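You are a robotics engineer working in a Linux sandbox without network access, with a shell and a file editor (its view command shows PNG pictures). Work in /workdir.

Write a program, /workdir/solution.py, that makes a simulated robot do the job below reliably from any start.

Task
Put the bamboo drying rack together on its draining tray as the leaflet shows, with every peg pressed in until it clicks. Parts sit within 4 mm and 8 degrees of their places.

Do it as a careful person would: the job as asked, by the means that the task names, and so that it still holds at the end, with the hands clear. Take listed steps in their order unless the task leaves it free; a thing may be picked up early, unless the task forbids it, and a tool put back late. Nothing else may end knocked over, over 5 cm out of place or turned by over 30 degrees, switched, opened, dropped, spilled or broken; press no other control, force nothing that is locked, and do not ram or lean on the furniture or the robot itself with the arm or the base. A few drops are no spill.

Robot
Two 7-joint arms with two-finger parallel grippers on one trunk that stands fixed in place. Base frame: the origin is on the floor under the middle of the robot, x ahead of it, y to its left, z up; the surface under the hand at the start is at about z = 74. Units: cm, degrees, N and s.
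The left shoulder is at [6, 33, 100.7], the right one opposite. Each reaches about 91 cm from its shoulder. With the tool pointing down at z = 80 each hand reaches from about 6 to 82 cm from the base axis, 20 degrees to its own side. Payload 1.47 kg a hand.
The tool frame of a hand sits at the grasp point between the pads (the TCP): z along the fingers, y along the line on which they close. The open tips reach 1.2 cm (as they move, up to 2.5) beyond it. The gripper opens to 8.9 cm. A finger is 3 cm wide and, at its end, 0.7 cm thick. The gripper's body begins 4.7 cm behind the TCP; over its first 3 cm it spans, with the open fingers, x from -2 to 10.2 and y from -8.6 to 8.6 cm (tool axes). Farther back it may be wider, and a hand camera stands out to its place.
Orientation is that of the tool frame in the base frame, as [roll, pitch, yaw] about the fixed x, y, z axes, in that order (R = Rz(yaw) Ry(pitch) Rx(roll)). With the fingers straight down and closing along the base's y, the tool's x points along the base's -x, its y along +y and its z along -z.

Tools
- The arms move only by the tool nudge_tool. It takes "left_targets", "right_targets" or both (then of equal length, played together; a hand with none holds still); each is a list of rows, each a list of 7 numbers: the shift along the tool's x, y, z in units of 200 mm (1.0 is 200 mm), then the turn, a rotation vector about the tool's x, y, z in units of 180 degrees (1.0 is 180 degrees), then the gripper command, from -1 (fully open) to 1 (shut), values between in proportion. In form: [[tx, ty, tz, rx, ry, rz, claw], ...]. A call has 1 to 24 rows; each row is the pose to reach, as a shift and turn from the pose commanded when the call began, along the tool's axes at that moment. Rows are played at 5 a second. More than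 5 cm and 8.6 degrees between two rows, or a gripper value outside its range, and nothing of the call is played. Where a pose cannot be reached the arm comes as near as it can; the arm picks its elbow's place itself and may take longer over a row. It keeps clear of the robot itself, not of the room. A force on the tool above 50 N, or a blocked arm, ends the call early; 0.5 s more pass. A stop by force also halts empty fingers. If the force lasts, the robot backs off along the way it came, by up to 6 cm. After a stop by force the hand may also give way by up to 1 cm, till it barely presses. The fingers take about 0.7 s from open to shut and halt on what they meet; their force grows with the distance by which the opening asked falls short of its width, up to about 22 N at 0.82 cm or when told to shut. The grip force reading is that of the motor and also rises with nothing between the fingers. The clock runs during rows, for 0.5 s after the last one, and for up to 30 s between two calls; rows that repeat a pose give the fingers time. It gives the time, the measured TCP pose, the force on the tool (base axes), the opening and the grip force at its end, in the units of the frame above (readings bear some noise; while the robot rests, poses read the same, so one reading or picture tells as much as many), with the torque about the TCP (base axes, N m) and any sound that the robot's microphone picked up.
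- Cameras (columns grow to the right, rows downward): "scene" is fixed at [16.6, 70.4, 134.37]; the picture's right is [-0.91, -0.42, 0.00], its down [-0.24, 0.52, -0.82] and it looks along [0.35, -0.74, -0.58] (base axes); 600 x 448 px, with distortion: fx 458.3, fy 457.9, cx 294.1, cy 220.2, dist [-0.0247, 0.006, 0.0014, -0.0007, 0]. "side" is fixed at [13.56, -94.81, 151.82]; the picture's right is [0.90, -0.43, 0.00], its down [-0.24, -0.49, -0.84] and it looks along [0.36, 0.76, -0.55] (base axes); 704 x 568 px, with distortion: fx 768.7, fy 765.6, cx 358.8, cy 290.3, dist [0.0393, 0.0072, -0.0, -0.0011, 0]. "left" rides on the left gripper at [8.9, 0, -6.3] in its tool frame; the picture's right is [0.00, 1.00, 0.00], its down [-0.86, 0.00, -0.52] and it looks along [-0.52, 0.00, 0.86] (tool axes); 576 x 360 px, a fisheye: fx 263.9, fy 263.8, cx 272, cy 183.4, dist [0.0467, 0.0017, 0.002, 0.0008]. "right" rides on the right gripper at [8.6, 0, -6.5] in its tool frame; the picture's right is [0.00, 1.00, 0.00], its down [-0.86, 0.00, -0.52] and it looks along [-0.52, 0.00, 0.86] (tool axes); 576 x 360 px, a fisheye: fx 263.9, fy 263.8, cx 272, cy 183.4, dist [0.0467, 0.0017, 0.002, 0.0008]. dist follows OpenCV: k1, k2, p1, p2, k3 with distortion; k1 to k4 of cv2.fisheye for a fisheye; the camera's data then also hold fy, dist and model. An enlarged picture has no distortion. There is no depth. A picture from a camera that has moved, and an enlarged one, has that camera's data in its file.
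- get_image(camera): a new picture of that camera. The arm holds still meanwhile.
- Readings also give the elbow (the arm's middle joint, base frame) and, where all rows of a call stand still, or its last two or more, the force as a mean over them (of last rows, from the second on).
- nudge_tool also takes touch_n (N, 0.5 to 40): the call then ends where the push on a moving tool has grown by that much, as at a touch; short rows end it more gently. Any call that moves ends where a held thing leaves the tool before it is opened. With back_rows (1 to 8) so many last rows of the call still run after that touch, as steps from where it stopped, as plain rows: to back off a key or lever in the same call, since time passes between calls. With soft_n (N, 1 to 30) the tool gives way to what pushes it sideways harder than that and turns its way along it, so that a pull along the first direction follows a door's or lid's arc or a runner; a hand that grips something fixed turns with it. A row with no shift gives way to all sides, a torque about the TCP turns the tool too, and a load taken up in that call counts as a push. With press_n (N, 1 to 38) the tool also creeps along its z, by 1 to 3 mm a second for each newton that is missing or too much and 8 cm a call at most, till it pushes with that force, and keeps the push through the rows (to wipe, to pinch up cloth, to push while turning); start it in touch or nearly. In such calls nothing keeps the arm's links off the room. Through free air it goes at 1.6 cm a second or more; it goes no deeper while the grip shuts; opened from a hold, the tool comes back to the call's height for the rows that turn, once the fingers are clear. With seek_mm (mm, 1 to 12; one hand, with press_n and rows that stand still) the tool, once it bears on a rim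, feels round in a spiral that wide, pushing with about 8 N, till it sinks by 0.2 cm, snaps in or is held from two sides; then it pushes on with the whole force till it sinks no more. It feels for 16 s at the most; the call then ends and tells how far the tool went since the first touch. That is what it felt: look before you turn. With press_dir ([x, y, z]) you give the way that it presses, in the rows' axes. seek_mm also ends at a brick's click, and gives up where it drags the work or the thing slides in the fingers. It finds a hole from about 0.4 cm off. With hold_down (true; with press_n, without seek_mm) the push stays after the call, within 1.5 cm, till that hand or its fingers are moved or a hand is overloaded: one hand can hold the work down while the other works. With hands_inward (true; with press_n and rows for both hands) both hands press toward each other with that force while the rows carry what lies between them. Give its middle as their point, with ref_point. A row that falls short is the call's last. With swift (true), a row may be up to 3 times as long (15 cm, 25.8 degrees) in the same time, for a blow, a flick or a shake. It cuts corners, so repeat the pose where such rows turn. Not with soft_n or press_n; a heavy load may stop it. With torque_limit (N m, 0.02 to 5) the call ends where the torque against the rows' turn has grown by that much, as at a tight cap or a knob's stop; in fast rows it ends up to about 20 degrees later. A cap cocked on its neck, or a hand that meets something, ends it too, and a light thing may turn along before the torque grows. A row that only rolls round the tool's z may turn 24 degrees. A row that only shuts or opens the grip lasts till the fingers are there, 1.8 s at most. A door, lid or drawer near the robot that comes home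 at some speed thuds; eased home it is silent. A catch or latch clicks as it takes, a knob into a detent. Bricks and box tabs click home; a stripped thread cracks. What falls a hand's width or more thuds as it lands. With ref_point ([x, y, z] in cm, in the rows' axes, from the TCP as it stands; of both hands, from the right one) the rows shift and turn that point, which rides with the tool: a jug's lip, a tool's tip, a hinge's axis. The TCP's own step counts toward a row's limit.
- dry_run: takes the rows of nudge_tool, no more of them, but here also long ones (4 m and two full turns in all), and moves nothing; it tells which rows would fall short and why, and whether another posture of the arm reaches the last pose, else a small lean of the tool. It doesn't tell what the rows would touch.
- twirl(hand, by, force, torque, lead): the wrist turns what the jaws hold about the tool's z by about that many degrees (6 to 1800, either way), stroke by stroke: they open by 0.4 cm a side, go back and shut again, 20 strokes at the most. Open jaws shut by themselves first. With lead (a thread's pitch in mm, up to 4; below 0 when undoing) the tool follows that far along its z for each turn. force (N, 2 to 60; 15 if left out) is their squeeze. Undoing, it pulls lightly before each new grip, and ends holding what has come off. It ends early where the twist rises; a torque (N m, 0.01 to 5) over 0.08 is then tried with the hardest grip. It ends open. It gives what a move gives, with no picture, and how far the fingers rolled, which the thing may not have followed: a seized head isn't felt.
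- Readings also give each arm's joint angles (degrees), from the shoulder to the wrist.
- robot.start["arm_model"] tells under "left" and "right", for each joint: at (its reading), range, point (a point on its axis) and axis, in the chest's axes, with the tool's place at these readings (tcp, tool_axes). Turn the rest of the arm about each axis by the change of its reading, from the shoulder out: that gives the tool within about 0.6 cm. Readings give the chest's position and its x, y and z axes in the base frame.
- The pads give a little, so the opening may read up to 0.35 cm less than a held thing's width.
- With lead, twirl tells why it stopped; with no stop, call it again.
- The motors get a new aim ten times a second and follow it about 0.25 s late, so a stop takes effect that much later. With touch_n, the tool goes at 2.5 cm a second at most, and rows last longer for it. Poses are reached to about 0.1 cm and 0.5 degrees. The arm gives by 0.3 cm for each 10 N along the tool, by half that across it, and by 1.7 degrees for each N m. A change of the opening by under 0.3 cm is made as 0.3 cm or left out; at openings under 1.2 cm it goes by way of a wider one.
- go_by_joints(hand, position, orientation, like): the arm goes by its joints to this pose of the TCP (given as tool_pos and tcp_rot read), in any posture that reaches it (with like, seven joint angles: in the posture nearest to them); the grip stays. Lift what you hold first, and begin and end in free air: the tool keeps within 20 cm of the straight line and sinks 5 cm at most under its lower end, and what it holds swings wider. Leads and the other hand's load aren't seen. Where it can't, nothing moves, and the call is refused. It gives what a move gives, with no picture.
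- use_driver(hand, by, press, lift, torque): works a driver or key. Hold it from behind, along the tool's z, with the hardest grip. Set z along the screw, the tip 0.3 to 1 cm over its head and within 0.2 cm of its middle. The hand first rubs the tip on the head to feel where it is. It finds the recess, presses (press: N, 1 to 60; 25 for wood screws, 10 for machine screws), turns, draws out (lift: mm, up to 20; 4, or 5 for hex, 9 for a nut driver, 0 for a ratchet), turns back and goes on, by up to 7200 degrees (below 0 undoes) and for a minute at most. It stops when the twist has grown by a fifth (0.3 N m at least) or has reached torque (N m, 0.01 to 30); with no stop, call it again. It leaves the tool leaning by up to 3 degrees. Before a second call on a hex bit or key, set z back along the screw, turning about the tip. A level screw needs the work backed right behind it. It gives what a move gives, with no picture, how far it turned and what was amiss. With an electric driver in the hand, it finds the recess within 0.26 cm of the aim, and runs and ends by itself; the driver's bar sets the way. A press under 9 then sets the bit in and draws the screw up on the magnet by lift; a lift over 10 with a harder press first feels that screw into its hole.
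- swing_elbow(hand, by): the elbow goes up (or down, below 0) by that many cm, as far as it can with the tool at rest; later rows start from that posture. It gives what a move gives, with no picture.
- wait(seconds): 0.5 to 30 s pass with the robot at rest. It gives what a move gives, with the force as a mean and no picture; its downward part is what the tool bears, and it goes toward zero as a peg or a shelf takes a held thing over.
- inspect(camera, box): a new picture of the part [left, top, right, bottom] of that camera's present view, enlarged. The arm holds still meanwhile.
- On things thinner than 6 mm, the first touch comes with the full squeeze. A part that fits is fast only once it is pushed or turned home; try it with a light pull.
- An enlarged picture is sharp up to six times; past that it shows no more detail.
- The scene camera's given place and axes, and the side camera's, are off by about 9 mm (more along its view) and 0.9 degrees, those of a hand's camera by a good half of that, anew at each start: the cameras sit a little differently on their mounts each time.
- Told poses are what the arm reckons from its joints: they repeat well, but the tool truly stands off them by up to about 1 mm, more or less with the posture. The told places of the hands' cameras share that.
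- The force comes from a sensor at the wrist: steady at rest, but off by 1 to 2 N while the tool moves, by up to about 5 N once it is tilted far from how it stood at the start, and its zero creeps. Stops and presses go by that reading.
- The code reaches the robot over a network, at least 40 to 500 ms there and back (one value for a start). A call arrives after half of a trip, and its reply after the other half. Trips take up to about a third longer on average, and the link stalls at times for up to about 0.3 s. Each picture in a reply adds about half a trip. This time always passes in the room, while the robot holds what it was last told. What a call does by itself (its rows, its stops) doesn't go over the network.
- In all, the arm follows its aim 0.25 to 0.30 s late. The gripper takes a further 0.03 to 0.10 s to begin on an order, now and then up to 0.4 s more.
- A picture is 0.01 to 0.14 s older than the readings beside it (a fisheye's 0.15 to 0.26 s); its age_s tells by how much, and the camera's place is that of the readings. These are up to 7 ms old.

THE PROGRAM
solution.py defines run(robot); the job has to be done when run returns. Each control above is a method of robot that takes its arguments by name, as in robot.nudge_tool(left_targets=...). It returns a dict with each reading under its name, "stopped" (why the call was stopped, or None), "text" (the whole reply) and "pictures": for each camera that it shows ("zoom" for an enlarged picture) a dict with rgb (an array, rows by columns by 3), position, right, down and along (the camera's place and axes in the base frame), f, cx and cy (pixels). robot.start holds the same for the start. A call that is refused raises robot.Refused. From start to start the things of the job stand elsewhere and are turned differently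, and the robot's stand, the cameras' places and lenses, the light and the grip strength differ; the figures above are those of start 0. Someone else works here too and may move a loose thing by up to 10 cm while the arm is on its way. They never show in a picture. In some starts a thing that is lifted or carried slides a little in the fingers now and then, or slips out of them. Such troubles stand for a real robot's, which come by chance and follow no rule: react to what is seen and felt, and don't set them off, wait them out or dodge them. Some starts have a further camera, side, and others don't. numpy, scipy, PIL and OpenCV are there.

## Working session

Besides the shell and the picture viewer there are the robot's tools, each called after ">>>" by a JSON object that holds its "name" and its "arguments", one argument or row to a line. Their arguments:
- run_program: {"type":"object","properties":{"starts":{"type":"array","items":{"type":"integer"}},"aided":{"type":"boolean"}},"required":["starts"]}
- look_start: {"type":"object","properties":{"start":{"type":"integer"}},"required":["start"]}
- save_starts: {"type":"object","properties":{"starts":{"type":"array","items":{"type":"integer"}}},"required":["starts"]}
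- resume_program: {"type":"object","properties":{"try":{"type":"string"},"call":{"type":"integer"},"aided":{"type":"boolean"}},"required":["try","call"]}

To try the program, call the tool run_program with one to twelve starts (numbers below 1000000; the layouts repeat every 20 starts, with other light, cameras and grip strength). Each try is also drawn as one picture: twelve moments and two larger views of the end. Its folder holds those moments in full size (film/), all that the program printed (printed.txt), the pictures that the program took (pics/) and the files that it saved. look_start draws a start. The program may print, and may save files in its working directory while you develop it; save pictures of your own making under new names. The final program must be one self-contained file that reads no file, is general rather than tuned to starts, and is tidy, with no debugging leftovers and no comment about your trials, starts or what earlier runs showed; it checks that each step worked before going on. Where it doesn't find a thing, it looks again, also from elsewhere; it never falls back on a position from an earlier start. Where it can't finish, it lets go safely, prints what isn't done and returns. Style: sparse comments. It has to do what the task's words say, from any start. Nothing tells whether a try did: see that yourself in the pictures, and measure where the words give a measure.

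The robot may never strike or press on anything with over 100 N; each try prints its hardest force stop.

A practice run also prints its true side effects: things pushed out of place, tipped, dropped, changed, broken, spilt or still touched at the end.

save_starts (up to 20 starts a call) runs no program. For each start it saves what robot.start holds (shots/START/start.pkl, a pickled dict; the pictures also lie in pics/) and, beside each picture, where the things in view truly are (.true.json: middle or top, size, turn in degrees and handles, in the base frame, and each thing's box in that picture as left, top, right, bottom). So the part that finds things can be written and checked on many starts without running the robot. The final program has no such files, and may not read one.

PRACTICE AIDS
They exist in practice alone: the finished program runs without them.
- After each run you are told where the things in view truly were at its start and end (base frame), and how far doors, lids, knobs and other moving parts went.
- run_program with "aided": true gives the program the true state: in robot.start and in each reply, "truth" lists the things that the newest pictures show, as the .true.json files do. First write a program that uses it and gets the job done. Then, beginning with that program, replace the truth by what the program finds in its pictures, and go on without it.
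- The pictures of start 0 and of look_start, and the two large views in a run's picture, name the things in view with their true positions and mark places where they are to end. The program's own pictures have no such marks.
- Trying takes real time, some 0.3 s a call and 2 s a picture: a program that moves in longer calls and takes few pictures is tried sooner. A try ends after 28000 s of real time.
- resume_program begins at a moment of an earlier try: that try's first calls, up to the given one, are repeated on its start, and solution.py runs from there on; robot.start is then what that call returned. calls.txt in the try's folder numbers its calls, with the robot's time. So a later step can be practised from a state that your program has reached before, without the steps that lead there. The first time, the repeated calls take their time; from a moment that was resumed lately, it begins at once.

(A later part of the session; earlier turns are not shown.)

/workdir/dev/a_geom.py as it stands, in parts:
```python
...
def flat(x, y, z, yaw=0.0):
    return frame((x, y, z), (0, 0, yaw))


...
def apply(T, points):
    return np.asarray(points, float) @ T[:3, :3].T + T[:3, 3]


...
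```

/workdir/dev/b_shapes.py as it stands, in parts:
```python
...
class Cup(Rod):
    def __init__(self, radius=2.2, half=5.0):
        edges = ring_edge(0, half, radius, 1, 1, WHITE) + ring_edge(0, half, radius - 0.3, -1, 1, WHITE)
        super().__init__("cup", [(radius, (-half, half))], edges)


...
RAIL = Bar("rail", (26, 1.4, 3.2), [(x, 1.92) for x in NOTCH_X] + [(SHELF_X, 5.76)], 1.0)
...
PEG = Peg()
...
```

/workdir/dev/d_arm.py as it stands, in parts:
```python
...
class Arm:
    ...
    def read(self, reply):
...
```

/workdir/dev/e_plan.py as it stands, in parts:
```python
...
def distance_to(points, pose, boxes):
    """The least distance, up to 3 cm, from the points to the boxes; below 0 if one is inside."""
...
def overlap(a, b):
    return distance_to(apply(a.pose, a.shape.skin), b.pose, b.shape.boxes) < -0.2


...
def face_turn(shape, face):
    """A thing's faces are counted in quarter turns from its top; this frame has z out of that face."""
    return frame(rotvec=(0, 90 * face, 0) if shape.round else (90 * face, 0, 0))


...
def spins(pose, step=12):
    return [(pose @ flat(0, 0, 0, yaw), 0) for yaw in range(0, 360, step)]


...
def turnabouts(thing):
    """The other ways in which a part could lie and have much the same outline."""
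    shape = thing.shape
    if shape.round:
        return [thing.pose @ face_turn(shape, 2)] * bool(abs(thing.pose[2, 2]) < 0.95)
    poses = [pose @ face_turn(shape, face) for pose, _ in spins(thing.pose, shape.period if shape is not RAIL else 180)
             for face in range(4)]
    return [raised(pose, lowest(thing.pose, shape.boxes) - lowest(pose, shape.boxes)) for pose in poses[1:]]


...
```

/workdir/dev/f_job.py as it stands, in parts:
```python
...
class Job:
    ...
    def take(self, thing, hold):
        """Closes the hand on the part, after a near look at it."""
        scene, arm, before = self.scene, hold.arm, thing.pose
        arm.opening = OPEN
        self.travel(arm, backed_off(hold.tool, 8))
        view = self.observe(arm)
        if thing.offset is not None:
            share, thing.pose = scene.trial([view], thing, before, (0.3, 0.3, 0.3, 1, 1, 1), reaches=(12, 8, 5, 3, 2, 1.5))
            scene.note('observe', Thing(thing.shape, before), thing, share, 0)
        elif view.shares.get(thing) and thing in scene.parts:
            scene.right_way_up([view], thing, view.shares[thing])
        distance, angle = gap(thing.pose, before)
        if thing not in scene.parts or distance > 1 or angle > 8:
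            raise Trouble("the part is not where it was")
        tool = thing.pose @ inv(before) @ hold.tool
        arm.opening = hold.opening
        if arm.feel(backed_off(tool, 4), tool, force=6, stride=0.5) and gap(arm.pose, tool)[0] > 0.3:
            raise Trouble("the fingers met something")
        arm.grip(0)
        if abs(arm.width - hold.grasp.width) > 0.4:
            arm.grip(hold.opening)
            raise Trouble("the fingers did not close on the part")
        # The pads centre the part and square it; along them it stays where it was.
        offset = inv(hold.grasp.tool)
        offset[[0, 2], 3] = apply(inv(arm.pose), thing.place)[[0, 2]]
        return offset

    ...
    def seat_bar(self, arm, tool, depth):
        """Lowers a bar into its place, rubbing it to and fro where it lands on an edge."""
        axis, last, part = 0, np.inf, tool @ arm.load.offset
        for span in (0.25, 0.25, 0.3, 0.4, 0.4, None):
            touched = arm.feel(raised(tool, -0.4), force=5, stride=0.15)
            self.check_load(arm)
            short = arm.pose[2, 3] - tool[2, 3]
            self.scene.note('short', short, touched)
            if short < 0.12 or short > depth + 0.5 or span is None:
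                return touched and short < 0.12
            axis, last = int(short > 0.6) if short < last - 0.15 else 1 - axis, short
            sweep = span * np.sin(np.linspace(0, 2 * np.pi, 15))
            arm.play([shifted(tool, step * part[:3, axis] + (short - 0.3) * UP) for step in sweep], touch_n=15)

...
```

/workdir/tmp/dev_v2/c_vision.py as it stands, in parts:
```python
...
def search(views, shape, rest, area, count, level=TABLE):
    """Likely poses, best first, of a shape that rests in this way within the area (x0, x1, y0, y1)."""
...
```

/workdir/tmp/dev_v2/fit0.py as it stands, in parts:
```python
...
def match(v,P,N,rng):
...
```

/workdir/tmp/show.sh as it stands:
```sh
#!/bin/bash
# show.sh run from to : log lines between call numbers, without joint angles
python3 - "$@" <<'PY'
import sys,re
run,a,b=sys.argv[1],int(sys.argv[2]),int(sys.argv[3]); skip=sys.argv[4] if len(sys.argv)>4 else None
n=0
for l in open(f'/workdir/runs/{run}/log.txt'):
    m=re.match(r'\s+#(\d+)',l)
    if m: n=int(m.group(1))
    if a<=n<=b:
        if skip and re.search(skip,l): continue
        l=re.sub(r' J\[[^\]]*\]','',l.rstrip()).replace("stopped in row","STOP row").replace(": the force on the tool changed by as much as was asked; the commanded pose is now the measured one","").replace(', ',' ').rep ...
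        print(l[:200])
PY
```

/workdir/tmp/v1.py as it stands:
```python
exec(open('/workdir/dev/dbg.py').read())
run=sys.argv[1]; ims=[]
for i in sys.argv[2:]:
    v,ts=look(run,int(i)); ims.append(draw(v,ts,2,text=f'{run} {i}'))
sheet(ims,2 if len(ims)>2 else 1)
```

View /workdir/tmp/a.png

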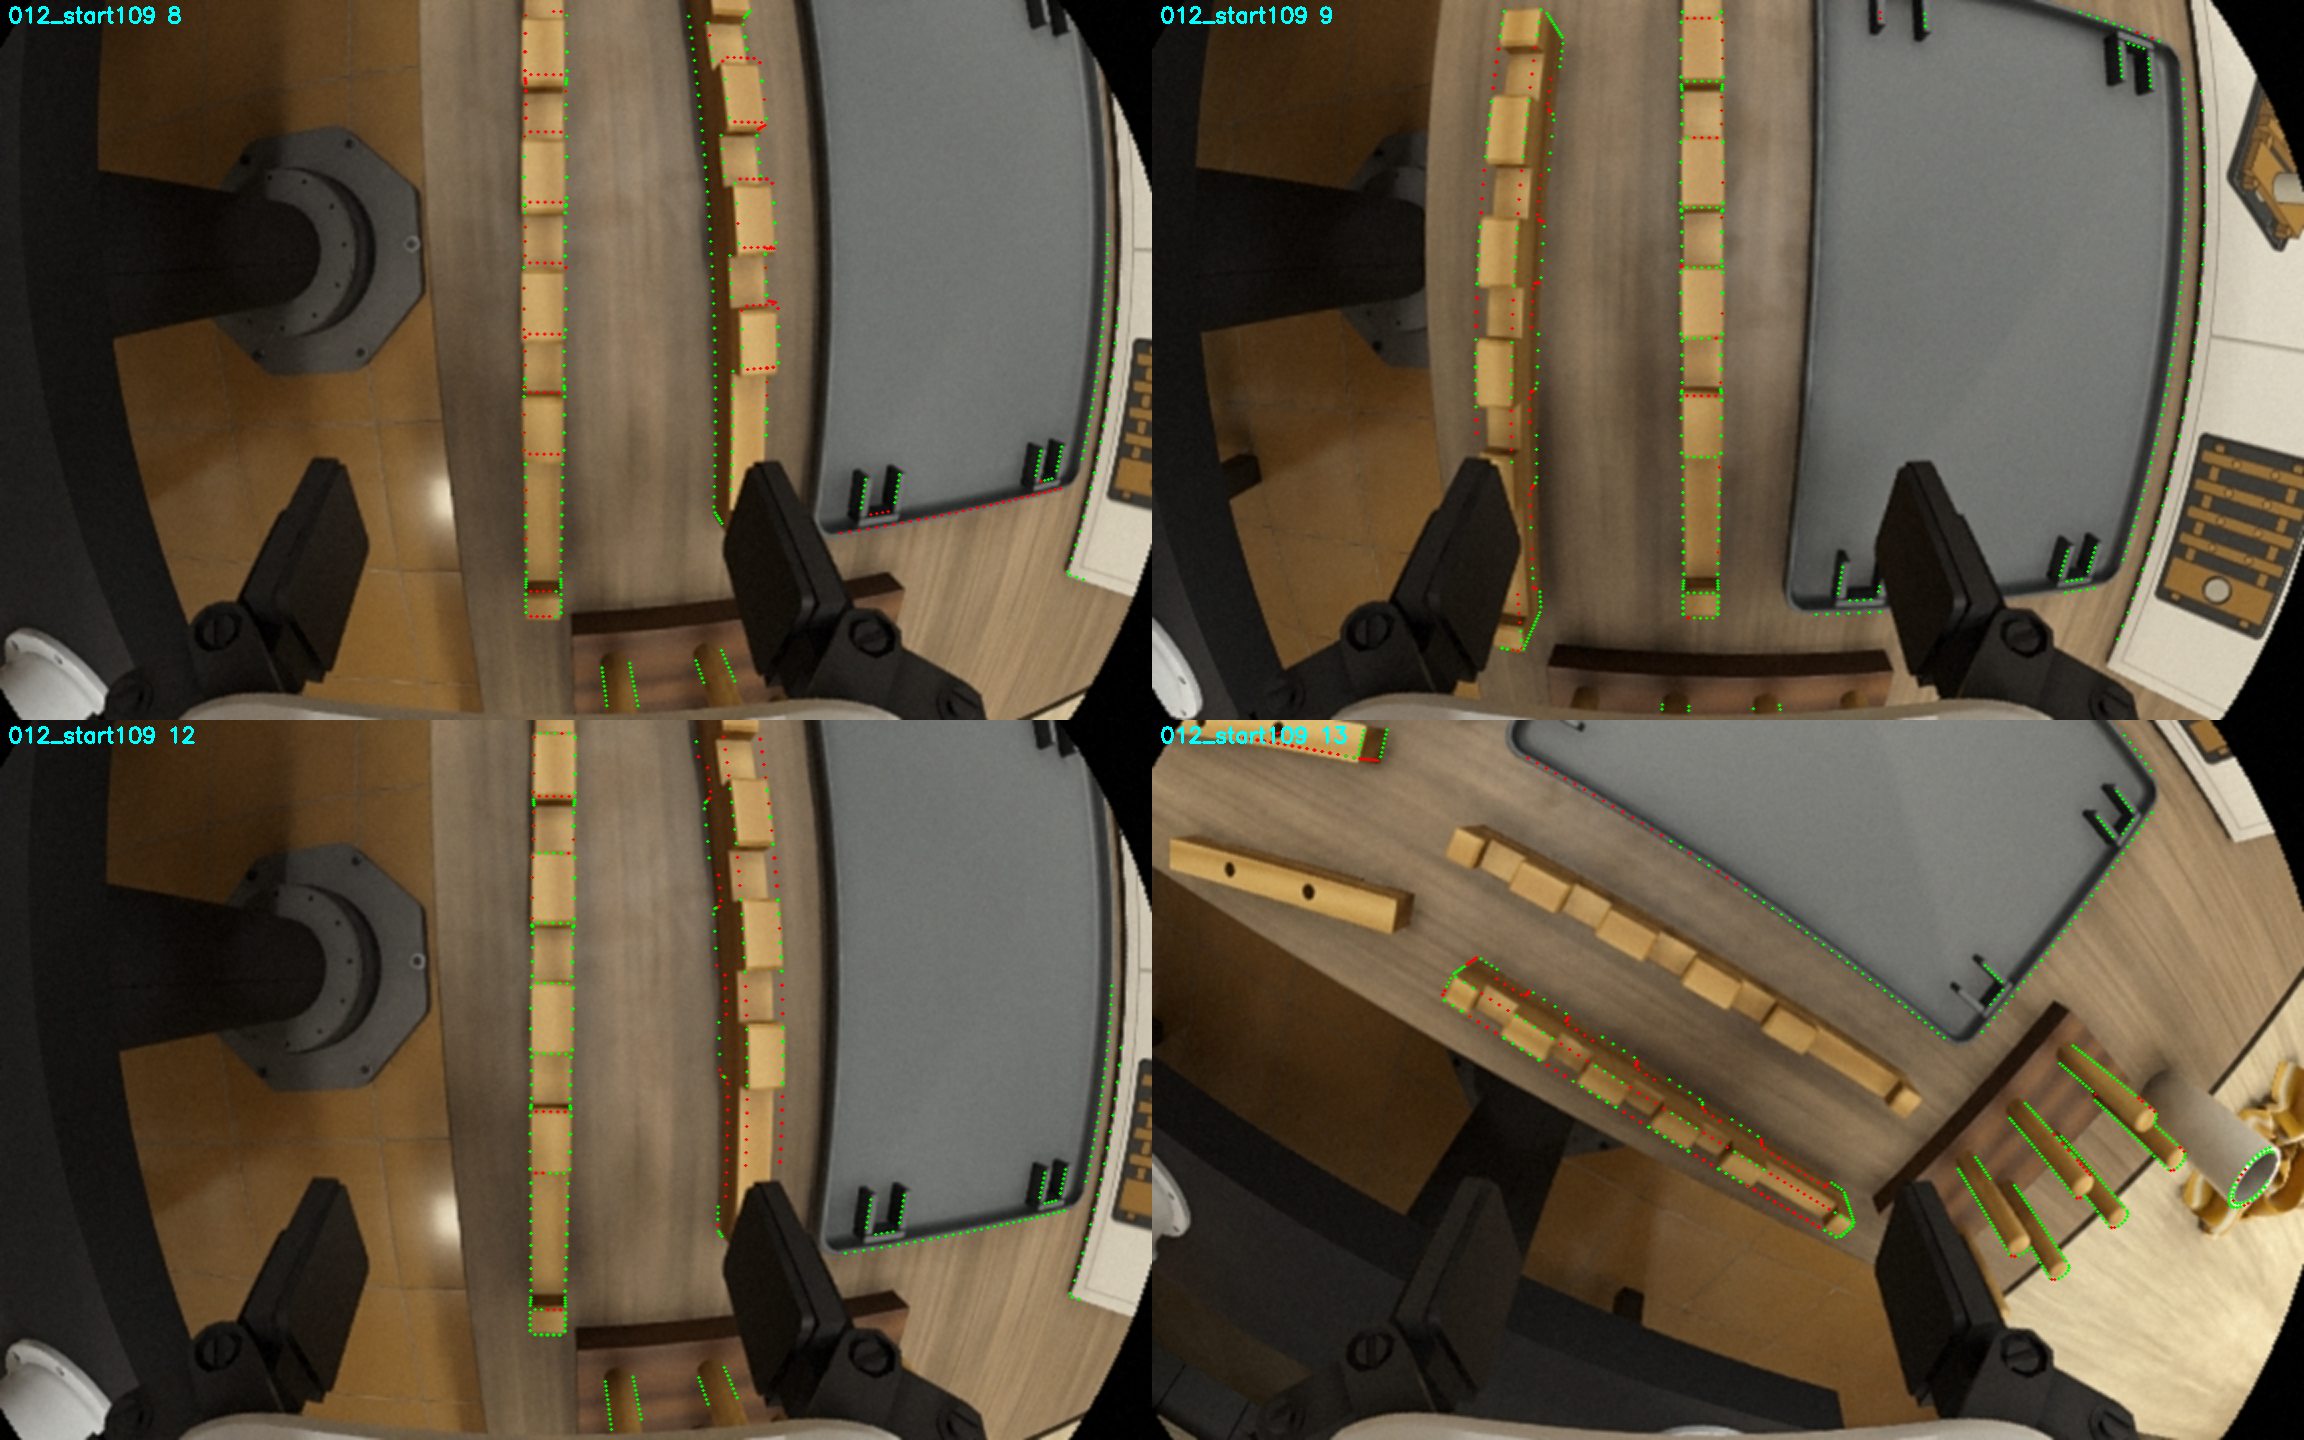

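```bash
cd /workdir && tmp/show.sh 012_start109 115 215 '^   ob (peg|slat|cup|shelf)|turnab' | cut -c1-150 | sed 's/ t[0-9]* / /' | head -120
```

```text
  #115 l 10r {'touch_n': 5} p[59.28 -3.47 78.59] F[-0.8 -0.1 0.9] w1.4 g28 STOP row 4 (left hand): the force on the tool changed by as much as wa
   short 1.13 True
  #116 l 15r {'touch_n': 15} p[59.15 -3.61 78.58] F[-2.0 1.6 4.8] w1.4 g28
  #117 l 10r {'touch_n': 5} p[59.08 -3.63 78.59] F[0.0 -0.7 0.6] w1.4 g28 STOP row 5 (left hand): the force on the tool changed by as much as was
   short 1.13 True
  #118 l 15r {'touch_n': 15} p[59.17 -3.48 78.59] F[-1.3 2.0 5.6] w1.4 g28
  #119 l 10r {'touch_n': 5} p[59.18 -3.53 78.59] F[-0.3 0.0 0.6] w1.4 g28 STOP row 3 (left hand): the force on the tool changed by as much as was
   short 1.13 True
  #120 l 15r {'touch_n': 15} p[59.13 -3.58 78.57] F[-0.9 1.0 5.1] w1.4 g28
  #121 l 10r {'touch_n': 5} p[59.11 -3.59 78.58] F[-0.6 -0.1 1.1] w1.4 g27 STOP row 4 (left hand): the force on the tool changed by as much as wa
   short 1.12 True
  #122 l 4r  p[59.11 -3.56 80.7] F[-0.4 0.2 -0.5] w1.4 g28
  #123 l 4r  p[59.2 -3.59 85.6] F[-0.7 0.0 -0.4] w1.4 g28
  #124 look 34 miss [0.02 -0.01 -0.01]
   ob tray at [65.12 -3.54 74.03] d[0.03 -0.01 0.03 0.0 -0.01 0.03] s1.00/114
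   held rail at [59.12 -3.55 84.14] d[-0.0 -0.01 -0.0 -0.0 0.08 -0.0] s0.52 TRUE-est[-0.02 0.65 -0.54] tilt177
   held rail at [59.1 -4.94 83.76] d[1.39 0.0 0.39 -0.02 -0.88 0.2] s0.49 loose TRUE-est[-0.0 2.04 -0.16] tilt177
  #125 l 5r  p[59.14 -3.59 79.03] F[-0.9 -0.3 -0.4] w1.4 g28
  #126 l 15r {'touch_n': 5} p[59.2 -3.54 78.58] F[-0.3 -0.1 0.2] w1.4 g28 STOP row 5 (left hand): the force on the tool changed by as much as was
   short 1.12 True
  #127 l 15r {'touch_n': 15} p[59.21 -3.65 78.57] F[-2.1 0.7 4.4] w1.4 g28
  #128 l 10r {'touch_n': 5} p[59.26 -3.68 78.58] F[-0.7 0.2 0.3] w1.4 g28 STOP row 4 (left hand): the force on the tool changed by as much as was
   short 1.12 True
  #129 l 15r {'touch_n': 15} p[59.13 -3.49 78.56] F[-1.9 1.2 5.3] w1.4 g28
  #130 l 10r {'touch_n': 5} p[59.13 -3.49 78.57] F[-0.7 0.3 1.1] w1.4 g28 STOP row 4 (left hand): the force on the tool changed by as much as was
   short 1.11 True
  #131 l 15r {'touch_n': 15} p[59.2 -3.65 78.59] F[-0.7 0.7 4.2] w1.4 g28
  #132 l 10r {'touch_n': 5} p[59.21 -3.66 78.59] F[-0.3 0.1 0.6] w1.4 g28 STOP row 4 (left hand): the force on the tool changed by as much as was
   short 1.13 True
  #133 l 15r {'touch_n': 15} p[59.23 -3.42 78.57] F[-0.9 1.4 4.6] w1.4 g28
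  #134 l 10r {'touch_n': 5} p[59.22 -3.47 78.59] F[-0.4 0.2 0.9] w1.4 g28 STOP row 3 (left hand): the force on the tool changed by as much as was
   short 1.13 True
  #135 l 15r {'touch_n': 15} p[59.14 -3.65 78.56] F[-1.5 1.5 4.7] w1.4 g27
  #136 l 10r {'touch_n': 5} p[59.09 -3.6 78.57] F[-0.2 -0.6 0.8] w1.4 g28 STOP row 5 (left hand): the force on the tool changed by as much as was
   short 1.11 True
  #137 l 4r  p[59.02 -3.6 80.72] F[-0.4 0.2 -0.5] w1.4 g28
  #138 l 4r  p[59.23 -3.57 85.61] F[-0.5 0.2 -0.5] w1.4 g28
  #139 look 35 miss [0.02 0.01 -0.0]
   ob tray at [65.1 -3.56 74.02] d[-0.02 -0.02 0.02 0.0 -0.01 0.03] s1.00/118
   held rail at [59.12 -3.51 84.15] d[-0.01 0.04 -0.0 0.01 0.07 -0.07] s0.54 TRUE-est[0.08 0.61 -0.55] tilt177
   held rail at [59.16 -4.37 83.75] d[0.86 -0.0 0.4 0.01 2.79 0.21] s0.54 loose TRUE-est[0.04 1.47 -0.15] tilt177
  #140 l 5r  p[59.19 -3.65 78.97] F[-0.6 0.0 -0.6] w1.4 g28
  #141 l 14r {'touch_n': 5} p[59.26 -3.71 78.57] F[-0.3 0.0 0.1] w1.4 g28 STOP row 7 (left hand): the force on the tool changed by as much as was
   short 1.11 True
  #142 l 15r {'touch_n': 15} p[59.11 -3.59 78.58] F[-1.8 -0.3 4.9] w1.4 g28
  #143 l 10r {'touch_n': 5} p[59.13 -3.56 78.59] F[-0.6 0.1 1.0] w1.4 g28 STOP row 4 (left hand): the force on the tool changed by as much as was
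   short 1.13 True
  #144 l 15r {'touch_n': 15} p[59.25 -3.57 78.54] F[-2.1 1.3 5.2] w1.4 g28
  #145 l 10r {'touch_n': 5} p[59.23 -3.57 78.55] F[-0.5 -0.1 0.5] w1.4 g28 STOP row 4 (left hand): the force on the tool changed by as much as wa
   short 1.09 True
  #146 l 15r {'touch_n': 15} p[59.2 -3.65 78.57] F[-2.4 1.6 5.2] w1.4 g28
  #147 l 9r {'touch_n': 5} p[59.18 -3.67 78.58] F[-0.4 -0.3 0.6] w1.4 g28 STOP row 4 (left hand): the force on the tool changed by as much as was
   short 1.12 True
  #148 l 15r {'touch_n': 15} p[59.27 -3.55 78.55] F[-1.2 1.6 4.5] w1.4 g28
  #149 l 10r {'touch_n': 5} p[59.26 -3.58 78.55] F[-0.4 -0.3 0.4] w1.4 g27 STOP row 4 (left hand): the force on the tool changed by as much as wa
   short 1.09 True
  #150 l 15r {'touch_n': 15} p[59.11 -3.65 78.56] F[-1.8 0.8 4.3] w1.4 g28
  #151 l 9r {'touch_n': 5} p[59.11 -3.66 78.57] F[0.1 -0.6 0.2] w1.4 g27 STOP row 4 (left hand): the force on the tool changed by as much as was 
   short 1.11 True
  #152 l 4r  p[59.07 -3.61 80.74] F[-0.5 -0.1 -0.5] w1.4 g28
TROUBLE in place: the part does not go in
 SET DOWN
  #153 l 5r  p[51.59 -3.37 79.49] F[-0.6 0.1 -0.5] w1.4 g28
  #154 l 11r {'touch_n': 4} p[51.69 -3.37 77.6] F[-0.3 -0.2 0.5] w1.4 g28 STOP row 10 (left hand): the force on the tool changed by as much as wa
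  #155 l 2r  p[51.65 -3.27 77.56] F[-0.5 0.1 0.0] w3.0 g0
  #156 l 4r  p[51.63 -3.33 81.57] F[-0.8 0.2 0.2] w3.0 g0
  #157 l 4r  p[51.68 -3.31 85.57] F[-0.6 0.1 0.3] w8.88 g0
  #158 look 36 miss [0.01 0.01 0.0]
   ob tray at [65.17 -3.53 74.02] d[0.08 0.03 0.02 0.0 -0.01 0.2] s1.00/84
   ob rail at [51.63 -3.15 76.14] d[0.04 0.18 0.01 0.0 -0.0 -0.03] s0.78/247 TRUE-est[-0.03 0.45 -0.54] tilt180
  #159 l 3r  p[51.72 -3.34 87.95] F[-0.7 0.1 0.3] w8.88 g0
== near rail
 SEEK rail [44.0 -6.2 75.6]
  #160 l 17r  p[38.05 42.01 106.09] F[-0.4 0.1 0.0] w8.88 g0
  #161 r 14r  p[42.8 -6.93 92.18] F[-0.2 -0.8 -0.5] w8.88 g0
  #162 look 37 miss [0.0 0.0 0.0]
   ob peg at [59.64 -22.81 79.15] d[-0.05 0.1 -0.0 0.0 -0.0 -0.0] s1.00/57 TRUE-est[0.06 -0.19 -0.05] tilt0
   ob peg at [50.87 -22.93 79.15] d[-0.05 -0.05 0.0 0.0 -0.0 0.0] s1.00/53 TRUE-est[0.03 -0.07 -0.05] tilt0
   ob peg at [55.28 -22.95 79.15] d[-0.04 -0.01 -0.0 0.0 -0.0 0.0] s0.92/39 TRUE-est[0.02 -0.05 -0.05] tilt0
   ob peg at [46.52 -22.82 79.15] d[-0.01 0.01 -0.0 -0.0 -0.0 0.0] s1.00/40 TRUE-est[-0.02 -0.18 -0.05] tilt0
   ob rail at [51.55 -3.3 76.14] d[-0.08 -0.15 0.0 -0.0 0.0 0.54] s0.66/212 TRUE-est[0.05 0.6 -0.54] tilt180
  #163 r 16r  p[45.29 -7.22 92.15] F[-0.2 -0.6 -0.8] w8.88 g0
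  #164 look 38 miss [0.04 -0.05 -0.0]
   ob peg at [50.87 -22.87 79.15] d[-0.0 0.06 0.0 0.0 -0.0 0.0] s0.99/76 TRUE-est[0.03 -0.13 -0.05] tilt0
   ob peg at [46.52 -22.83 79.15] d[-0.0 -0.0 -0.0 -0.0 -0.0 0.0] s1.00/41 TRUE-est[-0.02 -0.17 -0.05] tilt0
   ob rail at [51.5 -2.91 76.13] d[-0.05 0.39 -0.01 -0.0 -0.0 0.31] s0.39/546 TRUE-est[0.1 0.21 -0.53] tilt180
   lose rail [51.55 -3.3 76.14]
   found rail [43.99 -6.4 75.6 -0.0 -0.0 -92.44] 0.92
   found rail [51.53 -2.6 75.6 -125.12 -129.41 -0.0] 0.97
 plan right rail [44.0 -6.4 75.6] face0 c0.0 tips[0.0 0.0 -0.9] (26.1 52 ln0) o2.9
  #165 r 11r  p[43.95 -6.36 85.07] F[-0.4 -1.0 -0.6] w8.88 g0
  #166 look 39 miss [-0.02 0.03 -0.0]
   ob tray at [65.12 -3.7 74.01] d[-0.05 -0.17 0.01 -0.0 -0.01 -0.08] s1.00/82
   ob peg at [46.48 -22.84 79.15] d[-0.04 -0.01 -0.0 0.0 -0.0 0.0] s0.70/41 TRUE-est[0.02 -0.16 -0.05] tilt0
   ob rail at [43.98 -6.3 75.6] d[-0.01 0.09 -0.0 0.0 -0.0 -0.01] s0.84/255 TRUE-est[0.02 -0.1 0.0] tilt0
   ob rail at [51.57 -2.67 75.6] d[0.05 -0.07 0.0 0.0 -0.0 -0.22] s0.94/170 TRUE-est[0.03 -0.03 -0.0] tilt180
TROUBLE in take: the part is not where it was
  #167 r 3r  p[43.97 -6.4 87.99] F[-0.4 -0.6 -1.0] w8.88 g0
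== near rail
  #168 r 14r  p[38.0 -42.05 106.0] F[-0.4 -0.5 -0.6] w8.88 g0
 plan left rail [51.6 -2.7 75.6] face2 c10.0 tips[0.0 0.0 0.9] (14.6 -50 ln0) o2.9
  #169 l 19r  p[51.57 -2.65 85.01] F[-0.6 0.1 0.3] w8.88 g0
  #170 look 40 miss [-0.0 0.01 -0.05]
   ob tray at [65.2 -3.55 74.03] d[0.08 0.15 0.03 0.0 -0.01 0.14] s1.00/81
   ob rail at [43.98 -6.24 75.6] d[-0.0 0.06 0.0 0.0 0.0 -0.19] s0.53/190 TRUE-est[0.02 -0.16 -0.0] tilt0
   lose rail [43.98 -6.3 75.6]
   ob rail at [51.61 -2.55 75.61] d[0.04 0.11 0.01 0.0 0.0 -0.16] s0.95/194 TRUE-est[-0.01 -0.15 -0.01] tilt180
  #171 l 17r {'touch_n': 6} p[51.6 -2.52 77.04] F[-0.7 0.3 0.3] w2.88 g0
  #172 l 2r  p[51.6 -2.52 77.06] F[-0.7 0.2 0.3] w1.4 g28
  #173 look 41 miss [-0.01 0.03 -0.01]
   held rail at [51.53 -2.55 75.6] d[-0.0 0.09 -0.0 0.02 0.11 0.26] s0.98 TRUE-est[0.07 -0.15 -0.0] tilt180
 HANDOVER
  #174 l 18r  p[49.13 -0.67 81.99] F[-0.5 0.5 0.5] w1.4 g28
  #175 look 42 miss [-0.01 0.03 0.0]
   ob peg at [59.67 -22.81 79.15] d[0.04 -0.0 -0.0 0.0 -0.0 0.0] s0.97/52 TRUE-est[0.03 -0.19 -0.05] tilt0
   ob peg at [50.91 -22.88 79.15] d[0.05 -0.01 -0.0 -0.0 -0.0 -0.0] s1.00/30 TRUE-est[-0.01 -0.12 -0.05] tilt0
   ob peg at [55.32 -22.93 79.15] d[0.05 0.02 -0.0 -0.0 0.0 0.0] s0.98/53 TRUE-est[-0.02 -0.07 -0.05] tilt0
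   ob peg at [46.53 -22.86 79.15] d[0.05 -0.02 -0.0 -0.0 -0.0 -0.0] s0.91/36 TRUE-est[-0.03 -0.14 -0.05] tilt0
   held rail at [49.16 -1.7 80.96] d[-0.0 -0.07 -0.0 -0.01 0.05 0.16] s0.98 TRUE-est[0.14 -0.0 -0.06] tilt135
 plan right rail [49.2 -1.7 81.0] face1 c2.2 tips[4.4 -0.2 0.0] (31.9 -12 ln45) o5.2
```

```bash
cd /workdir && tmp/show.sh 012_start109 176 215 '^   ob (peg|slat|cup|shelf)|turnab' | cut -c1-140 | sed 's/ t[0-9]* / /' | head -120; python tmp/v1.py 012_start109 43 46 && python -c "
import cv2; a=cv2.imread('/workdir/tmp/a.png'); h=a.shape[0]//2; import numpy as np; cv2.imwrite('/workdir/tmp/a.png',cv2.resize(np.hstack([a[:h],a[h:]]),None,fx=.6,fy=.6,interpolation=cv2.INTER_AREA))"
```

```text
  #176 r 19r  p[45.01 -10.26 89.46] F[-0.3 -1.1 -0.4] w8.88 g0
  #177 look 43 miss [0.01 -0.04 -0.02]
   ob rail at [49.22 -1.63 80.98] d[0.07 0.07 0.02 0.19 0.06 0.43] s0.79/0 TRUE-est[0.08 -0.07 -0.08] tilt135
  #178 r 18r {'touch_n': 6} p[45.19 -4.58 83.82] F[-0.1 -1.3 -0.7] w5.21 g0
  #179 r 2r  p[45.13 -4.61 83.8] F[-0.1 -1.9 -0.6] w3.19 g27
  #180 l 2r  p[49.18 -0.65 81.99] F[-0.6 0.5 0.9] w3.44 g0
  #181 l 3r  p[49.12 2.16 84.75] F[-0.4 0.5 1.1] w3.44 g0
  #182 l 4r  p[49.17 5.0 87.63] F[-0.7 0.3 1.0] w8.88 g0
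  #183 l 19r  p[38.04 41.96 106.11] F[-0.7 0.1 0.6] w8.88 g0
  #184 look 44 miss [-0.0 -0.08 -0.04]
   held rail at [49.18 -1.61 80.99] d[-0.04 -0.03 0.0 0.01 0.06 -0.0] s0.90 TRUE-est[0.12 0.01 -0.09] tilt135
 HANDOVER
  #185 r 21r  p[49.69 -6.77 81.91] F[-0.3 -0.6 -0.2] w3.19 g28
  #186 look 45 miss [0.04 -0.06 -0.06]
   ob tray at [65.1 -3.59 74.01] d[-0.1 -0.04 0.01 0.0 0.0 -0.07] s0.83/122
   held rail at [49.26 -1.63 79.06] d[0.17 0.22 -0.0 -0.01 -0.11 0.02] s0.89 TRUE-est[0.04 0.03 -0.06] tilt45
 plan left rail [49.3 -1.6 79.1] face0 c2.0 tips[0.0 0.0 -0.9] (10.2 -43 ln45) o3.4
  #187 l 18r  p[54.42 2.71 85.72] F[-0.8 0.5 0.9] w8.88 g0
  #188 look 46 miss [0.02 0.01 -0.02]
   ob rail at [49.25 -1.64 79.08] d[-0.02 -0.01 0.02 -0.15 -0.36 -0.18] s0.83/0 TRUE-est[-0.05 0.04 -0.08] tilt45
  #189 l 18r {'touch_n': 6} p[50.0 -0.96 80.08] F[-0.9 0.4 0.7] w3.36 g0
  #190 l 2r  p[50.03 -0.95 80.08] F[-0.1 0.2 0.6] w1.4 g28
  #191 r 2r  p[49.64 -6.76 81.94] F[-0.2 -0.8 -0.3] w5.21 g0
  #192 r 3r  p[47.45 -8.51 84.84] F[-0.2 -0.6 -0.4] w5.21 g0
  #193 r 4r  p[45.36 -10.35 87.65] F[-0.2 -0.8 -0.6] w8.88 g0
  #194 r 13r  p[38.06 -42.04 105.97] F[-0.3 -0.3 -0.7] w8.88 g0
  #195 r 0r {'hand': 'right'} p[38.01 -42.03 105.95] F[-0.2 -0.7 -0.8] w8.88 g0
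  #196 look 47 miss [-0.01 0.02 -0.04]
   held rail at [49.19 -1.66 79.13] d[0.01 0.08 0.0 0.01 0.24 0.12] s0.76 TRUE-est[0.01 -0.04 -0.13] tilt45
   held rail at [49.14 -1.66 79.08] d[-0.03 0.08 0.06 0.02 0.13 0.12] s0.77 loose TRUE-est[0.06 -0.04 -0.08] tilt45
  #197 l 11r  p[59.25 -3.59 85.6] F[-0.6 0.0 -0.4] w1.4 g29
  #198 look 48 miss [0.04 -0.01 0.0]
   ob tray at [65.13 -3.54 74.05] d[0.03 0.05 0.05 -0.0 -0.02 -0.17] s1.00/113
   held rail at [59.2 -3.61 84.15] d[-0.01 -0.04 0.0 0.01 0.19 -0.17] s0.79 TRUE-est[0.0 0.01 -0.05] tilt0
   held rail at [59.2 -3.57 84.21] d[-0.05 -0.04 -0.06 0.02 -0.72 -0.18] s0.80 loose TRUE-est[0.0 -0.03 -0.11] tilt0
  #199 l 5r  p[59.22 -3.49 78.92] F[-0.7 0.0 -0.2] w1.4 g27
  #200 l 14r {'touch_n': 5} p[59.18 -3.65 77.98] F[-1.1 -1.8 1.1] w1.4 g28 STOP row 10 (left hand): the force on the tool changed by as
   short 0.53 True
  #201 l 15r {'touch_n': 15} p[59.22 -3.53 77.99] F[-1.7 -2.1 4.5] w1.4 g28
  #202 l 6r {'touch_n': 5} p[59.23 -3.52 78.0] F[-1.7 -2.1 0.7] w1.4 g28 STOP row 4 (left hand): the force on the tool changed by as mu
   short 0.55 True
  #203 l 15r {'touch_n': 15} p[59.19 -3.52 77.99] F[-2.7 -2.0 4.3] w1.4 g28
  #204 l 6r {'touch_n': 5} p[59.18 -3.46 78.03] F[-0.5 -2.7 1.1] w1.4 g28 STOP row 4 (left hand): the force on the tool changed by as m
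   short 0.58 True
  #205 l 15r {'touch_n': 15} p[59.21 -3.51 77.98] F[-1.2 -2.7 4.2] w1.4 g28
  #206 l 6r {'touch_n': 5} p[59.23 -3.49 77.99] F[-1.2 -1.3 1.5] w1.4 g28 STOP row 4 (left hand): the force on the tool changed by as m
   short 0.54 True
  #207 l 15r {'touch_n': 15} p[59.15 -3.54 77.99] F[-2.6 -0.1 5.0] w1.4 g28
  #208 l 6r {'touch_n': 5} p[59.18 -3.58 77.97] F[-0.8 -0.8 0.8] w1.4 g28 STOP row 5 (left hand): the force on the tool changed by as m
   short 0.52 True
  #209 l 15r {'touch_n': 15} p[59.11 -3.41 77.77] F[-2.0 -1.6 2.6] w1.4 g28
  #210 l 6r {'touch_n': 5} p[59.15 -3.41 77.46] F[-0.7 -2.3 1.1] w1.4 g28 STOP row 6 (left hand): the force on the tool changed by as m
   short 0.01 True
  #211 l 2r  p[59.16 -3.4 77.46] F[-0.7 -0.4 0.4] w3.05 g0
  #212 l 3r  p[59.19 -3.46 81.43] F[-0.6 -0.1 0.3] w3.05 g0
  #213 l 7r  p[59.16 -3.4 89.46] F[-0.6 -0.3 0.4] w8.88 g0
  #214 look 49 miss [-0.02 0.02 0.02]
   ob tray at [65.12 -3.25 74.03] d[-0.02 0.29 0.03 0.01 -0.01 -0.16] s1.00/132
   verify near rail 0.94 [0.01 -0.08 -0.03 -0.0 -0.08 0.09]
  #215 l 17r  p[38.02 42.02 106.02] F[-0.5 0.0 0.3] w8.88 g0
```

View /workdir/tmp/a.png

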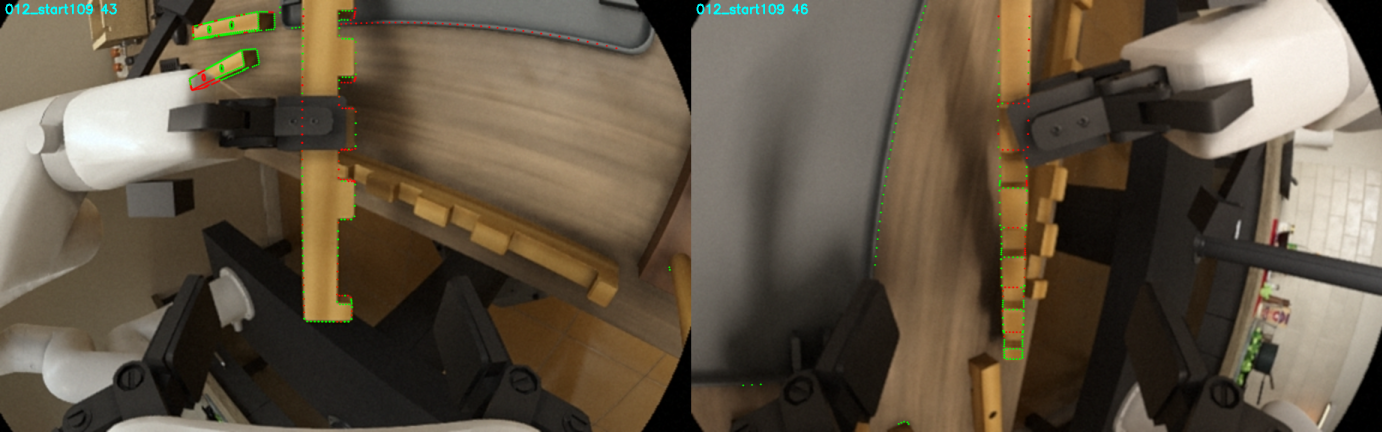

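```bash
cd /workdir && python - <<'E'
p='dev/e_plan.py'; s=open(p).read()
s=s.replace('''    return distance_to(apply(a.pose, a.shape.skin), b.pose, b.shape.boxes) < -0.2
''','''    points = a.shape.core if a.shape.round else np.vstack([a.shape.core, a.shape.skin])
    return distance_to(apply(a.pose, points), b.pose, b.shape.boxes) < -0.2
''')
s=s.replace('''    poses = [pose @ face_turn(shape, face) for pose, _ in spins(thing.pose, shape.period if shape is not RAIL else 180)
             for face in range(4)]
''','''    poses = [thing.pose @ flat(0, 0, 0, yaw) @ face_turn(shape, face)
             for yaw in range(0, shape.period, 180) for face in range(4)]
''')
open(p,'w').write(s)
p='dev/b_shapes.py'; s=open(p).read()
s=s.replace('''[(radius, (-half, half))], edges)''','''[(radius, (-half, half))], edges, [(0, 0, 0), (0, 0, 3)])''')
open(p,'w').write(s)
p='dev/f_job.py'; s=open(p).read()
s=s.replace('''        elif view.shares.get(thing) and thing in scene.parts:''','''        elif thing.shape is PEG and view.shares.get(thing) and thing in scene.parts:''')
s=s.replace('''(0.25, 0.25, 0.3, 0.4, 0.4, None)''','''(0.4, 0.4, 0.45, 0.6, 0.6, None)''').replace("2 * np.pi, 15)","2 * np.pi, 21)")
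open(p,'w').write(s)
E
./build.sh dev/z_debug.py
```

```text
(no output)
```

>>> {"name": "run_program", "arguments": {
  "starts": [109,100],
  "aided": true
}}

```text
start 109: the program ran to its end; ended at 679 s after 289 calls; force stops 0; side effects: none; picture: runs/013_start109/film.png
truly, at the start (base frame, cm): notched rail middle [44.2, -6.2, 75.6], turned -93.0 degrees; notched rail middle [51.5, -3.5, 75.6], turned -88.0 degrees; drilled slat middle [44.3, 19.5, 75.0], turned 12.0 degrees; drilled slat middle [51.2, 24.7, 75.0], turned 12.0 degrees; drilled slat middle [56.9, 21.5, 75.0], turned -1.0 degrees; drilled slat middle [63.3, 22.1, 75.0], turned 3.0 degrees; cup shelf middle [71.9, 23.4, 74.8], turned 4.0 degrees; chopstick cup middle [62.9, -35.0, 79.0], turned 116.0 degrees; bamboo peg middle [46.5, -23.0, 79.1], turned -90.0 degrees; bamboo peg middle [46.5, -27.5, 79.1], turned -90.0 degrees; bamboo peg middle [50.9, -23.0, 79.1], turned -90.0 degrees; bamboo peg middle [50.9, -27.5, 79.1], turned -90.0 degrees; bamboo peg middle [55.3, -23.0, 79.1], turned -90.0 degrees; bamboo peg middle [55.3, -27.5, 79.1], turned -90.0 degrees; bamboo peg middle [59.7, -23.0, 79.1], turned -90.0 degrees; bamboo peg middle [59.7, -27.5, 79.1], turned -90.0 degrees
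truly, at the end (base frame, cm): notched rail middle [71.2, -3.7, 76.0], turned -90.0 degrees; notched rail middle [59.2, -3.7, 76.0], turned -90.0 degrees; drilled slat middle [65.2, 2.5, 77.2], turned 90.0 degrees; drilled slat middle [65.3, 6.9, 77.2], turned 90.0 degrees; drilled slat middle [65.2, -6.3, 77.2], turned 90.0 degrees; drilled slat middle [65.1, -1.9, 77.2], turned 90.0 degrees; cup shelf middle [65.2, -12.5, 77.0], turned 90.0 degrees; chopstick cup middle [65.3, -12.4, 79.4], turned 134.0 degrees; bamboo peg middle [68.2, -6.3, 81.5], turned -72.0 degrees; bamboo peg middle [62.2, -6.3, 81.5], turned -71.0 degrees; bamboo peg middle [68.2, 6.9, 81.5], turned -46.0 degrees; bamboo peg middle [68.1, -1.9, 81.6], turned -47.0 degrees; bamboo peg middle [62.2, 2.5, 81.5], turned -71.0 degrees; bamboo peg middle [62.0, -1.9, 81.6], turned -54.0 degrees; bamboo peg middle [62.2, 6.9, 81.5], turned -47.0 degrees; bamboo peg middle [68.2, 2.5, 81.5], turned 0.0 degrees
The rack is assembled.
real 988s

start 100: the program ran to its end; ended at 1098 s after 407 calls; force stops 0; side effects: none; picture: runs/013_start100/film.png
truly, at the start (base frame, cm): notched rail middle [38.6, -1.6, 75.6], turned -85.0 degrees; notched rail middle [45.3, 3.5, 75.6], turned -81.0 degrees; drilled slat middle [40.7, 29.5, 75.0], turned -1.0 degrees; drilled slat middle [46.4, 28.0, 75.0], turned -3.0 degrees; drilled slat middle [52.5, 25.6, 75.0], turned 4.0 degrees; drilled slat middle [57.8, 26.6, 75.0], turned 2.0 degrees; cup shelf middle [69.3, 24.1, 74.8], turned -84.0 degrees; chopstick cup middle [76.6, -10.1, 79.0], turned -35.0 degrees; bamboo peg middle [49.9, -25.7, 79.1], turned -81.0 degrees; bamboo peg middle [50.6, -30.2, 79.1],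 turned -81.0 degrees; bamboo peg middle [54.3, -25.0, 79.1], turned -81.0 degrees; bamboo peg middle [55.0, -29.5, 79.1], turned -81.0 degrees; bamboo peg middle [58.6, -24.3, 79.1], turned -81.0 degrees; bamboo peg middle [59.3, -28.7, 79.1], turned -81.0 degrees; bamboo peg middle [62.9, -23.6, 79.1], turned -81.0 degrees; bamboo peg middle [63.7, -28.0, 79.1], turned -81.0 degrees
truly, at the end (base frame, cm): notched rail middle [54.2, 1.5, 76.0], turned -90.0 degrees; notched rail middle [66.2, 1.5, 76.0], turned -90.0 degrees; drilled slat middle [60.1, 7.7, 77.2], turned 90.0 degrees; drilled slat middle [60.3, 3.3, 77.2], turned 90.0 degrees; drilled slat middle [60.3, 12.1, 77.2], turned 90.0 degrees; drilled slat middle [60.2, -1.1, 77.2], turned 90.0 degrees; cup shelf middle [60.2, -7.3, 77.0], turned -90.0 degrees; chopstick cup middle [60.3, -7.2, 79.4], turned -66.0 degrees; bamboo peg middle [55.5, -0.7, 78.8], turned 156.0 degrees; bamboo peg middle [61.1, 6.7, 78.8], turned -25.0 degrees; bamboo peg middle [63.3, 3.3, 81.5], turned -51.0 degrees; bamboo peg middle [57.3, 12.1, 81.5], turned 83.0 degrees; bamboo peg middle [63.3, 12.1, 81.5], turned -47.0 degrees; bamboo peg middle [63.1, 7.7, 81.5], turned -2.0 degrees; bamboo peg middle [62.4, 5.9, 79.8], turned -109.0 degrees; bamboo peg middle [57.1, 7.7, 81.5], turned -37.0 degrees
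Not done: near peg of slat 3, far peg of slat 4, near peg of slat 4
real 1713s #199 near peg of slat 2: part does not sit right; #231 near peg of slat 2: part does not sit right; #279 near peg of slat 2: part does not sit right; #379 near peg of slat 3: part does not sit right; #392 near peg of slat 3: art for it can be reached; #392 near peg of slat 3: art for it can be reached; #392 near peg of slat 3: art for it can be reached; #392 near peg of slat 3: art for it can be reached; #392 near peg of slat 3: art for it can be reached; #392 near peg of slat 3: art for it can be reached; #392 far peg of slat 4: art for it can be reached; #392 far peg of slat 4: art for it ca
```

```bash
cd /workdir && cat > tmp/sum.py <<'E'
import sys,re
for run in sys.argv[1:]:
    print('#####',run); n=0; out=''; look=None
    for l in open(f'/workdir/runs/{run}/log.txt'):
        m=re.match(r'\s+#(\d+)',l)
        if m: n=int(m.group(1))
        m=re.search(r' look (\d+)',l)
        if m: look=m.group(1)
        w=l.split()
        if not w: continue
        if w[0]=='==': out+=f"\n#{n} "+''.join(x[0] if x in('far','near') else x[:3] for x in w[1:] if x!='of')
        elif w[0]=='plan': out+=' '+w[1][0].upper()+(''.join(x for x in w if x.startswith('face') and x!='face0'))
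        elif w[0]=='held':
            s=re.search(r' s([\d.]+)',l).group(1); t=re.search(r'TRUE-est\[(.*?)\] tilt(\S+)',l)
            d=re.search(r' d\[(.*?)\]',l).group(1).split(', ')
            if 'loose' in l: out+=f'~{s[1:] if s[0]=="0" else s}'+(f'({d[0]},{d[2]},{d[4]})' if float(s)>last+.12 else '')
            else:
                last=float(s); out+=f' h{s[1:] if s[0]=="0" else s}'
                if t:
                    v=[float(x) for x in t.group(1).split(', ')]
                    if max(map(abs,v))>.24 or t.group(2) not in '01': out+=f'<L{look} {v[0]:.1f},{v[1]:.1f},{v[2]:.1f} t{t.group(2)}>'
        elif w[0]=='short': out+=f' {w[1]}'
        elif w[0]=='pressed': out+=' click' if w[1]=='True' else ' NOCLICK'
        elif w[0]=='verify':
            m=re.search(r'([\d.]+) \[(.*)\]',l); v=[float(x) for x in m.group(2).split(', ')]
            out+=f' v{m.group(1)}/z{max(v[2],v[5]):.2f}/xy{max(abs(x) for x in v[:2]+v[3:5]):.2f}'
        elif w[0]=='TROUBLE': out+=f' !!#{n}'+l.split(':',1)[1].strip()[3:]
        elif w[0] in('SEEK','HANDOVER','SET','PRESS','REFUSED','Traceback'): out+=' '+w[0]+(':'+w[1] if w[0]=='SEEK' else '')
        elif w[0]=='lose': out+=f' lose:{w[1]}@L{look}'
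        elif w[0]=='found' and n>22: out+=f' found:{w[1]}'+re.search(r'\[.*',l).group(0).replace(', ',' ')
    lines=[]
    for l in out.split('\n'):
        if not lines or l!=lines[-1]: lines.append(l)
    print('\n'.join(lines[1:]))
E
python tmp/sum.py 013_start109 013_start100
```

```text
##### 013_start109
#21 frai R h.86 h.84~.80 -0.0 v0.96/z-0.14/xy0.07
#36 nrai R h.72~.49 h.72~.49 -0.02 v0.92/z-0.03/xy0.06
#49 sla1 L h.90 h.72~.87(0.1,-0.15,-0.01) 0.13 0.13 0.12 0.1 h.89 0.13 0.1 h.88 0.14 0.11 h.81~.85 0.12 v0.96/z0.17/xy0.04
#88 sla2 L h.90<L24 0.1,-0.3,-0.0 t0> h.84~.85 0.03 v0.97/z0.12/xy0.04
#101 sla3 L h.93 h.88 -0.01 v0.93/z0.10/xy0.07
#114 sla4 L h.97 h.94 -0.01 v0.91/z0.06/xy0.05
#127 cupshe L h.99 h.85 0.05 v0.99/z0.07/xy0.05
#140 fpegsla1 R h.59~.62 h.40~.36 0.8 0.31 click v0.68/z0.02/xy0.08
#158 npegsla1 R h.70~.71 h.16~.17 0.76 click v0.94/z0.03/xy0.06
#175 fpegsla2 R h.71~.71 h.08~.10 0.86 0.34 click v0.91/z0.07/xy0.06
#191 npegsla2 R h.57~.41 h.32~.25 0.8 click v0.87/z0.08/xy0.07
#208 fpegsla3 R h.58~.55 h.39~.32 0.75 click v0.83/z-1.28/xy0.32
#225 npegsla3 R h.75~.75 h.16~.05 0.93 0.28 click v0.61/z0.07/xy0.17
#241 fpegsla4 R h.37~.32 h.28~.06 0.77 click v0.82/z-0.04/xy0.04
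#258 npegsla4 R h.50~.60 h.32~.32 0.78 click v0.75/z0.02/xy0.01
#275 cup R h.73~.69 h.63~.63 -0.01 v1.0/z0.00/xy0.08
##### 013_start100
#20 frai R h.77~.73 h.83~.74 -0.01 v0.95/z0.21/xy0.11
#35 nrai R h.76~.86 h.81~.82 0.41 0.01 v0.88/z-0.08/xy0.08
#50 sla1 L h1.00 h.91 -0.0 v0.9/z0.10/xy0.08
#64 sla2 L h.94 h.92 0.01 v0.94/z0.08/xy0.02
#77 sla3 L h.98 h.93 -0.01 v0.91/z0.09/xy0.02
#90 sla4 L h.94 h.86 -0.0 v0.9/z0.01/xy0.06
#103 cupshe L h.95 h.87 0.02 v0.88/z0.04/xy0.05
#116 fpegsla1 R h.56~.53 h.48~.44 0.81 0.35 click v0.68/z-0.01/xy0.15
#133 npegsla1 R h.35~.66(-0.01,0.21,0.0) h.04~.06 0.59 click v0.93/z0.09/xy0.13
#151 fpegsla2 R h.62~.58 h.31~.36 0.78 click v0.82/z-0.08/xy0.15
#168 npegsla2 R h.76~.76 h.16~.24 0.99 0.35 NOCLICK PRESS NOCLICK v0.4/z-1.01/xy0.58 !!#199 part does not sit right
#199 npegsla2 R h.68~.80 h.17~.17 1.21 0.09 NOCLICK PRESS NOCLICK v0.31/z-1.15/xy0.26 lose:peg@L55 !!#231 part does not sit right
#231 npegsla2 SEEK:peg lose:peg@L57 found:peg[56.55 18.04 75.52 -96.19 -70.81 -70.81] 0.94 found:peg[56.27 16.95 75.94 -88.18 -55.76 -87.07] 0.92 R h.66~.74 h.12~.20 2.27 0.98 NOCLICK h.00<L61 -0.2,0.1,0.4 t4>~.20(-0.01,-0.23,0.0) 0.61 NOCLICK PRESS NOCLICK v0.2/z-0.92/xy0.26 lose:peg@L62 !!#279 part does not sit right
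#279 npegsla2 SEEK:peg found:peg[42.83 -4.2 81.91 11.58 -130.4 5.3] 0.77 R h.80~.80 lose:peg@L67 h.12~.20 0.82 0.23 click v0.87/z0.09/xy0.04
#302 fpegsla3 SEEK:peg lose:peg@L72 SEEK:peg found:peg[61.39 4.65 77.42 -167.97 -3.87 -61.98] 0.94 found:peg[60.77 5.69 78.65 168.99 -1.46 60.99] 0.98 R h.66~.66 h.21~.00 0.77 click v0.44/z-0.06/xy0.05
#333 npegsla3 Lface1 h.69<L80 -0.2,-0.3,-0.0 t102>~.71 HANDOVER h.59<L81 0.0,0.1,-0.4 t40>~.60 R h.47<L83 0.0,0.1,-0.3 t40>~.83(-0.01,0.9,-0.0) h.11<L84 -0.0,0.1,0.5 t5>~.12 0.44 NOCLICK PRESS NOCLICK v0.15/z-0.49/xy0.12 lose:peg@L85 !!#379 part does not sit right
#379 npegsla3 SEEK:peg lose:peg@L86 lose:peg@L87 found:peg[62.16 9.07 77.75 57.22 -155.88 7.38] 0.77 found:peg[62.97 5.42 79.53 -23.43 -60.09 -38.13] 0.91 SEEK:peg found:peg[61.73 5.95 77.73 -161.75 -18.18 -64.9] 0.87 !!#392part for it can be reached
#392 npegsla3 !!#392part for it can be reached
#392 fpegsla4 !!#392part for it can be reached
#392 npegsla4 !!#392part for it can be reached
#392 cup R h.75~.73 h.89 0.02 v1.0/z-0.01/xy0.07
```

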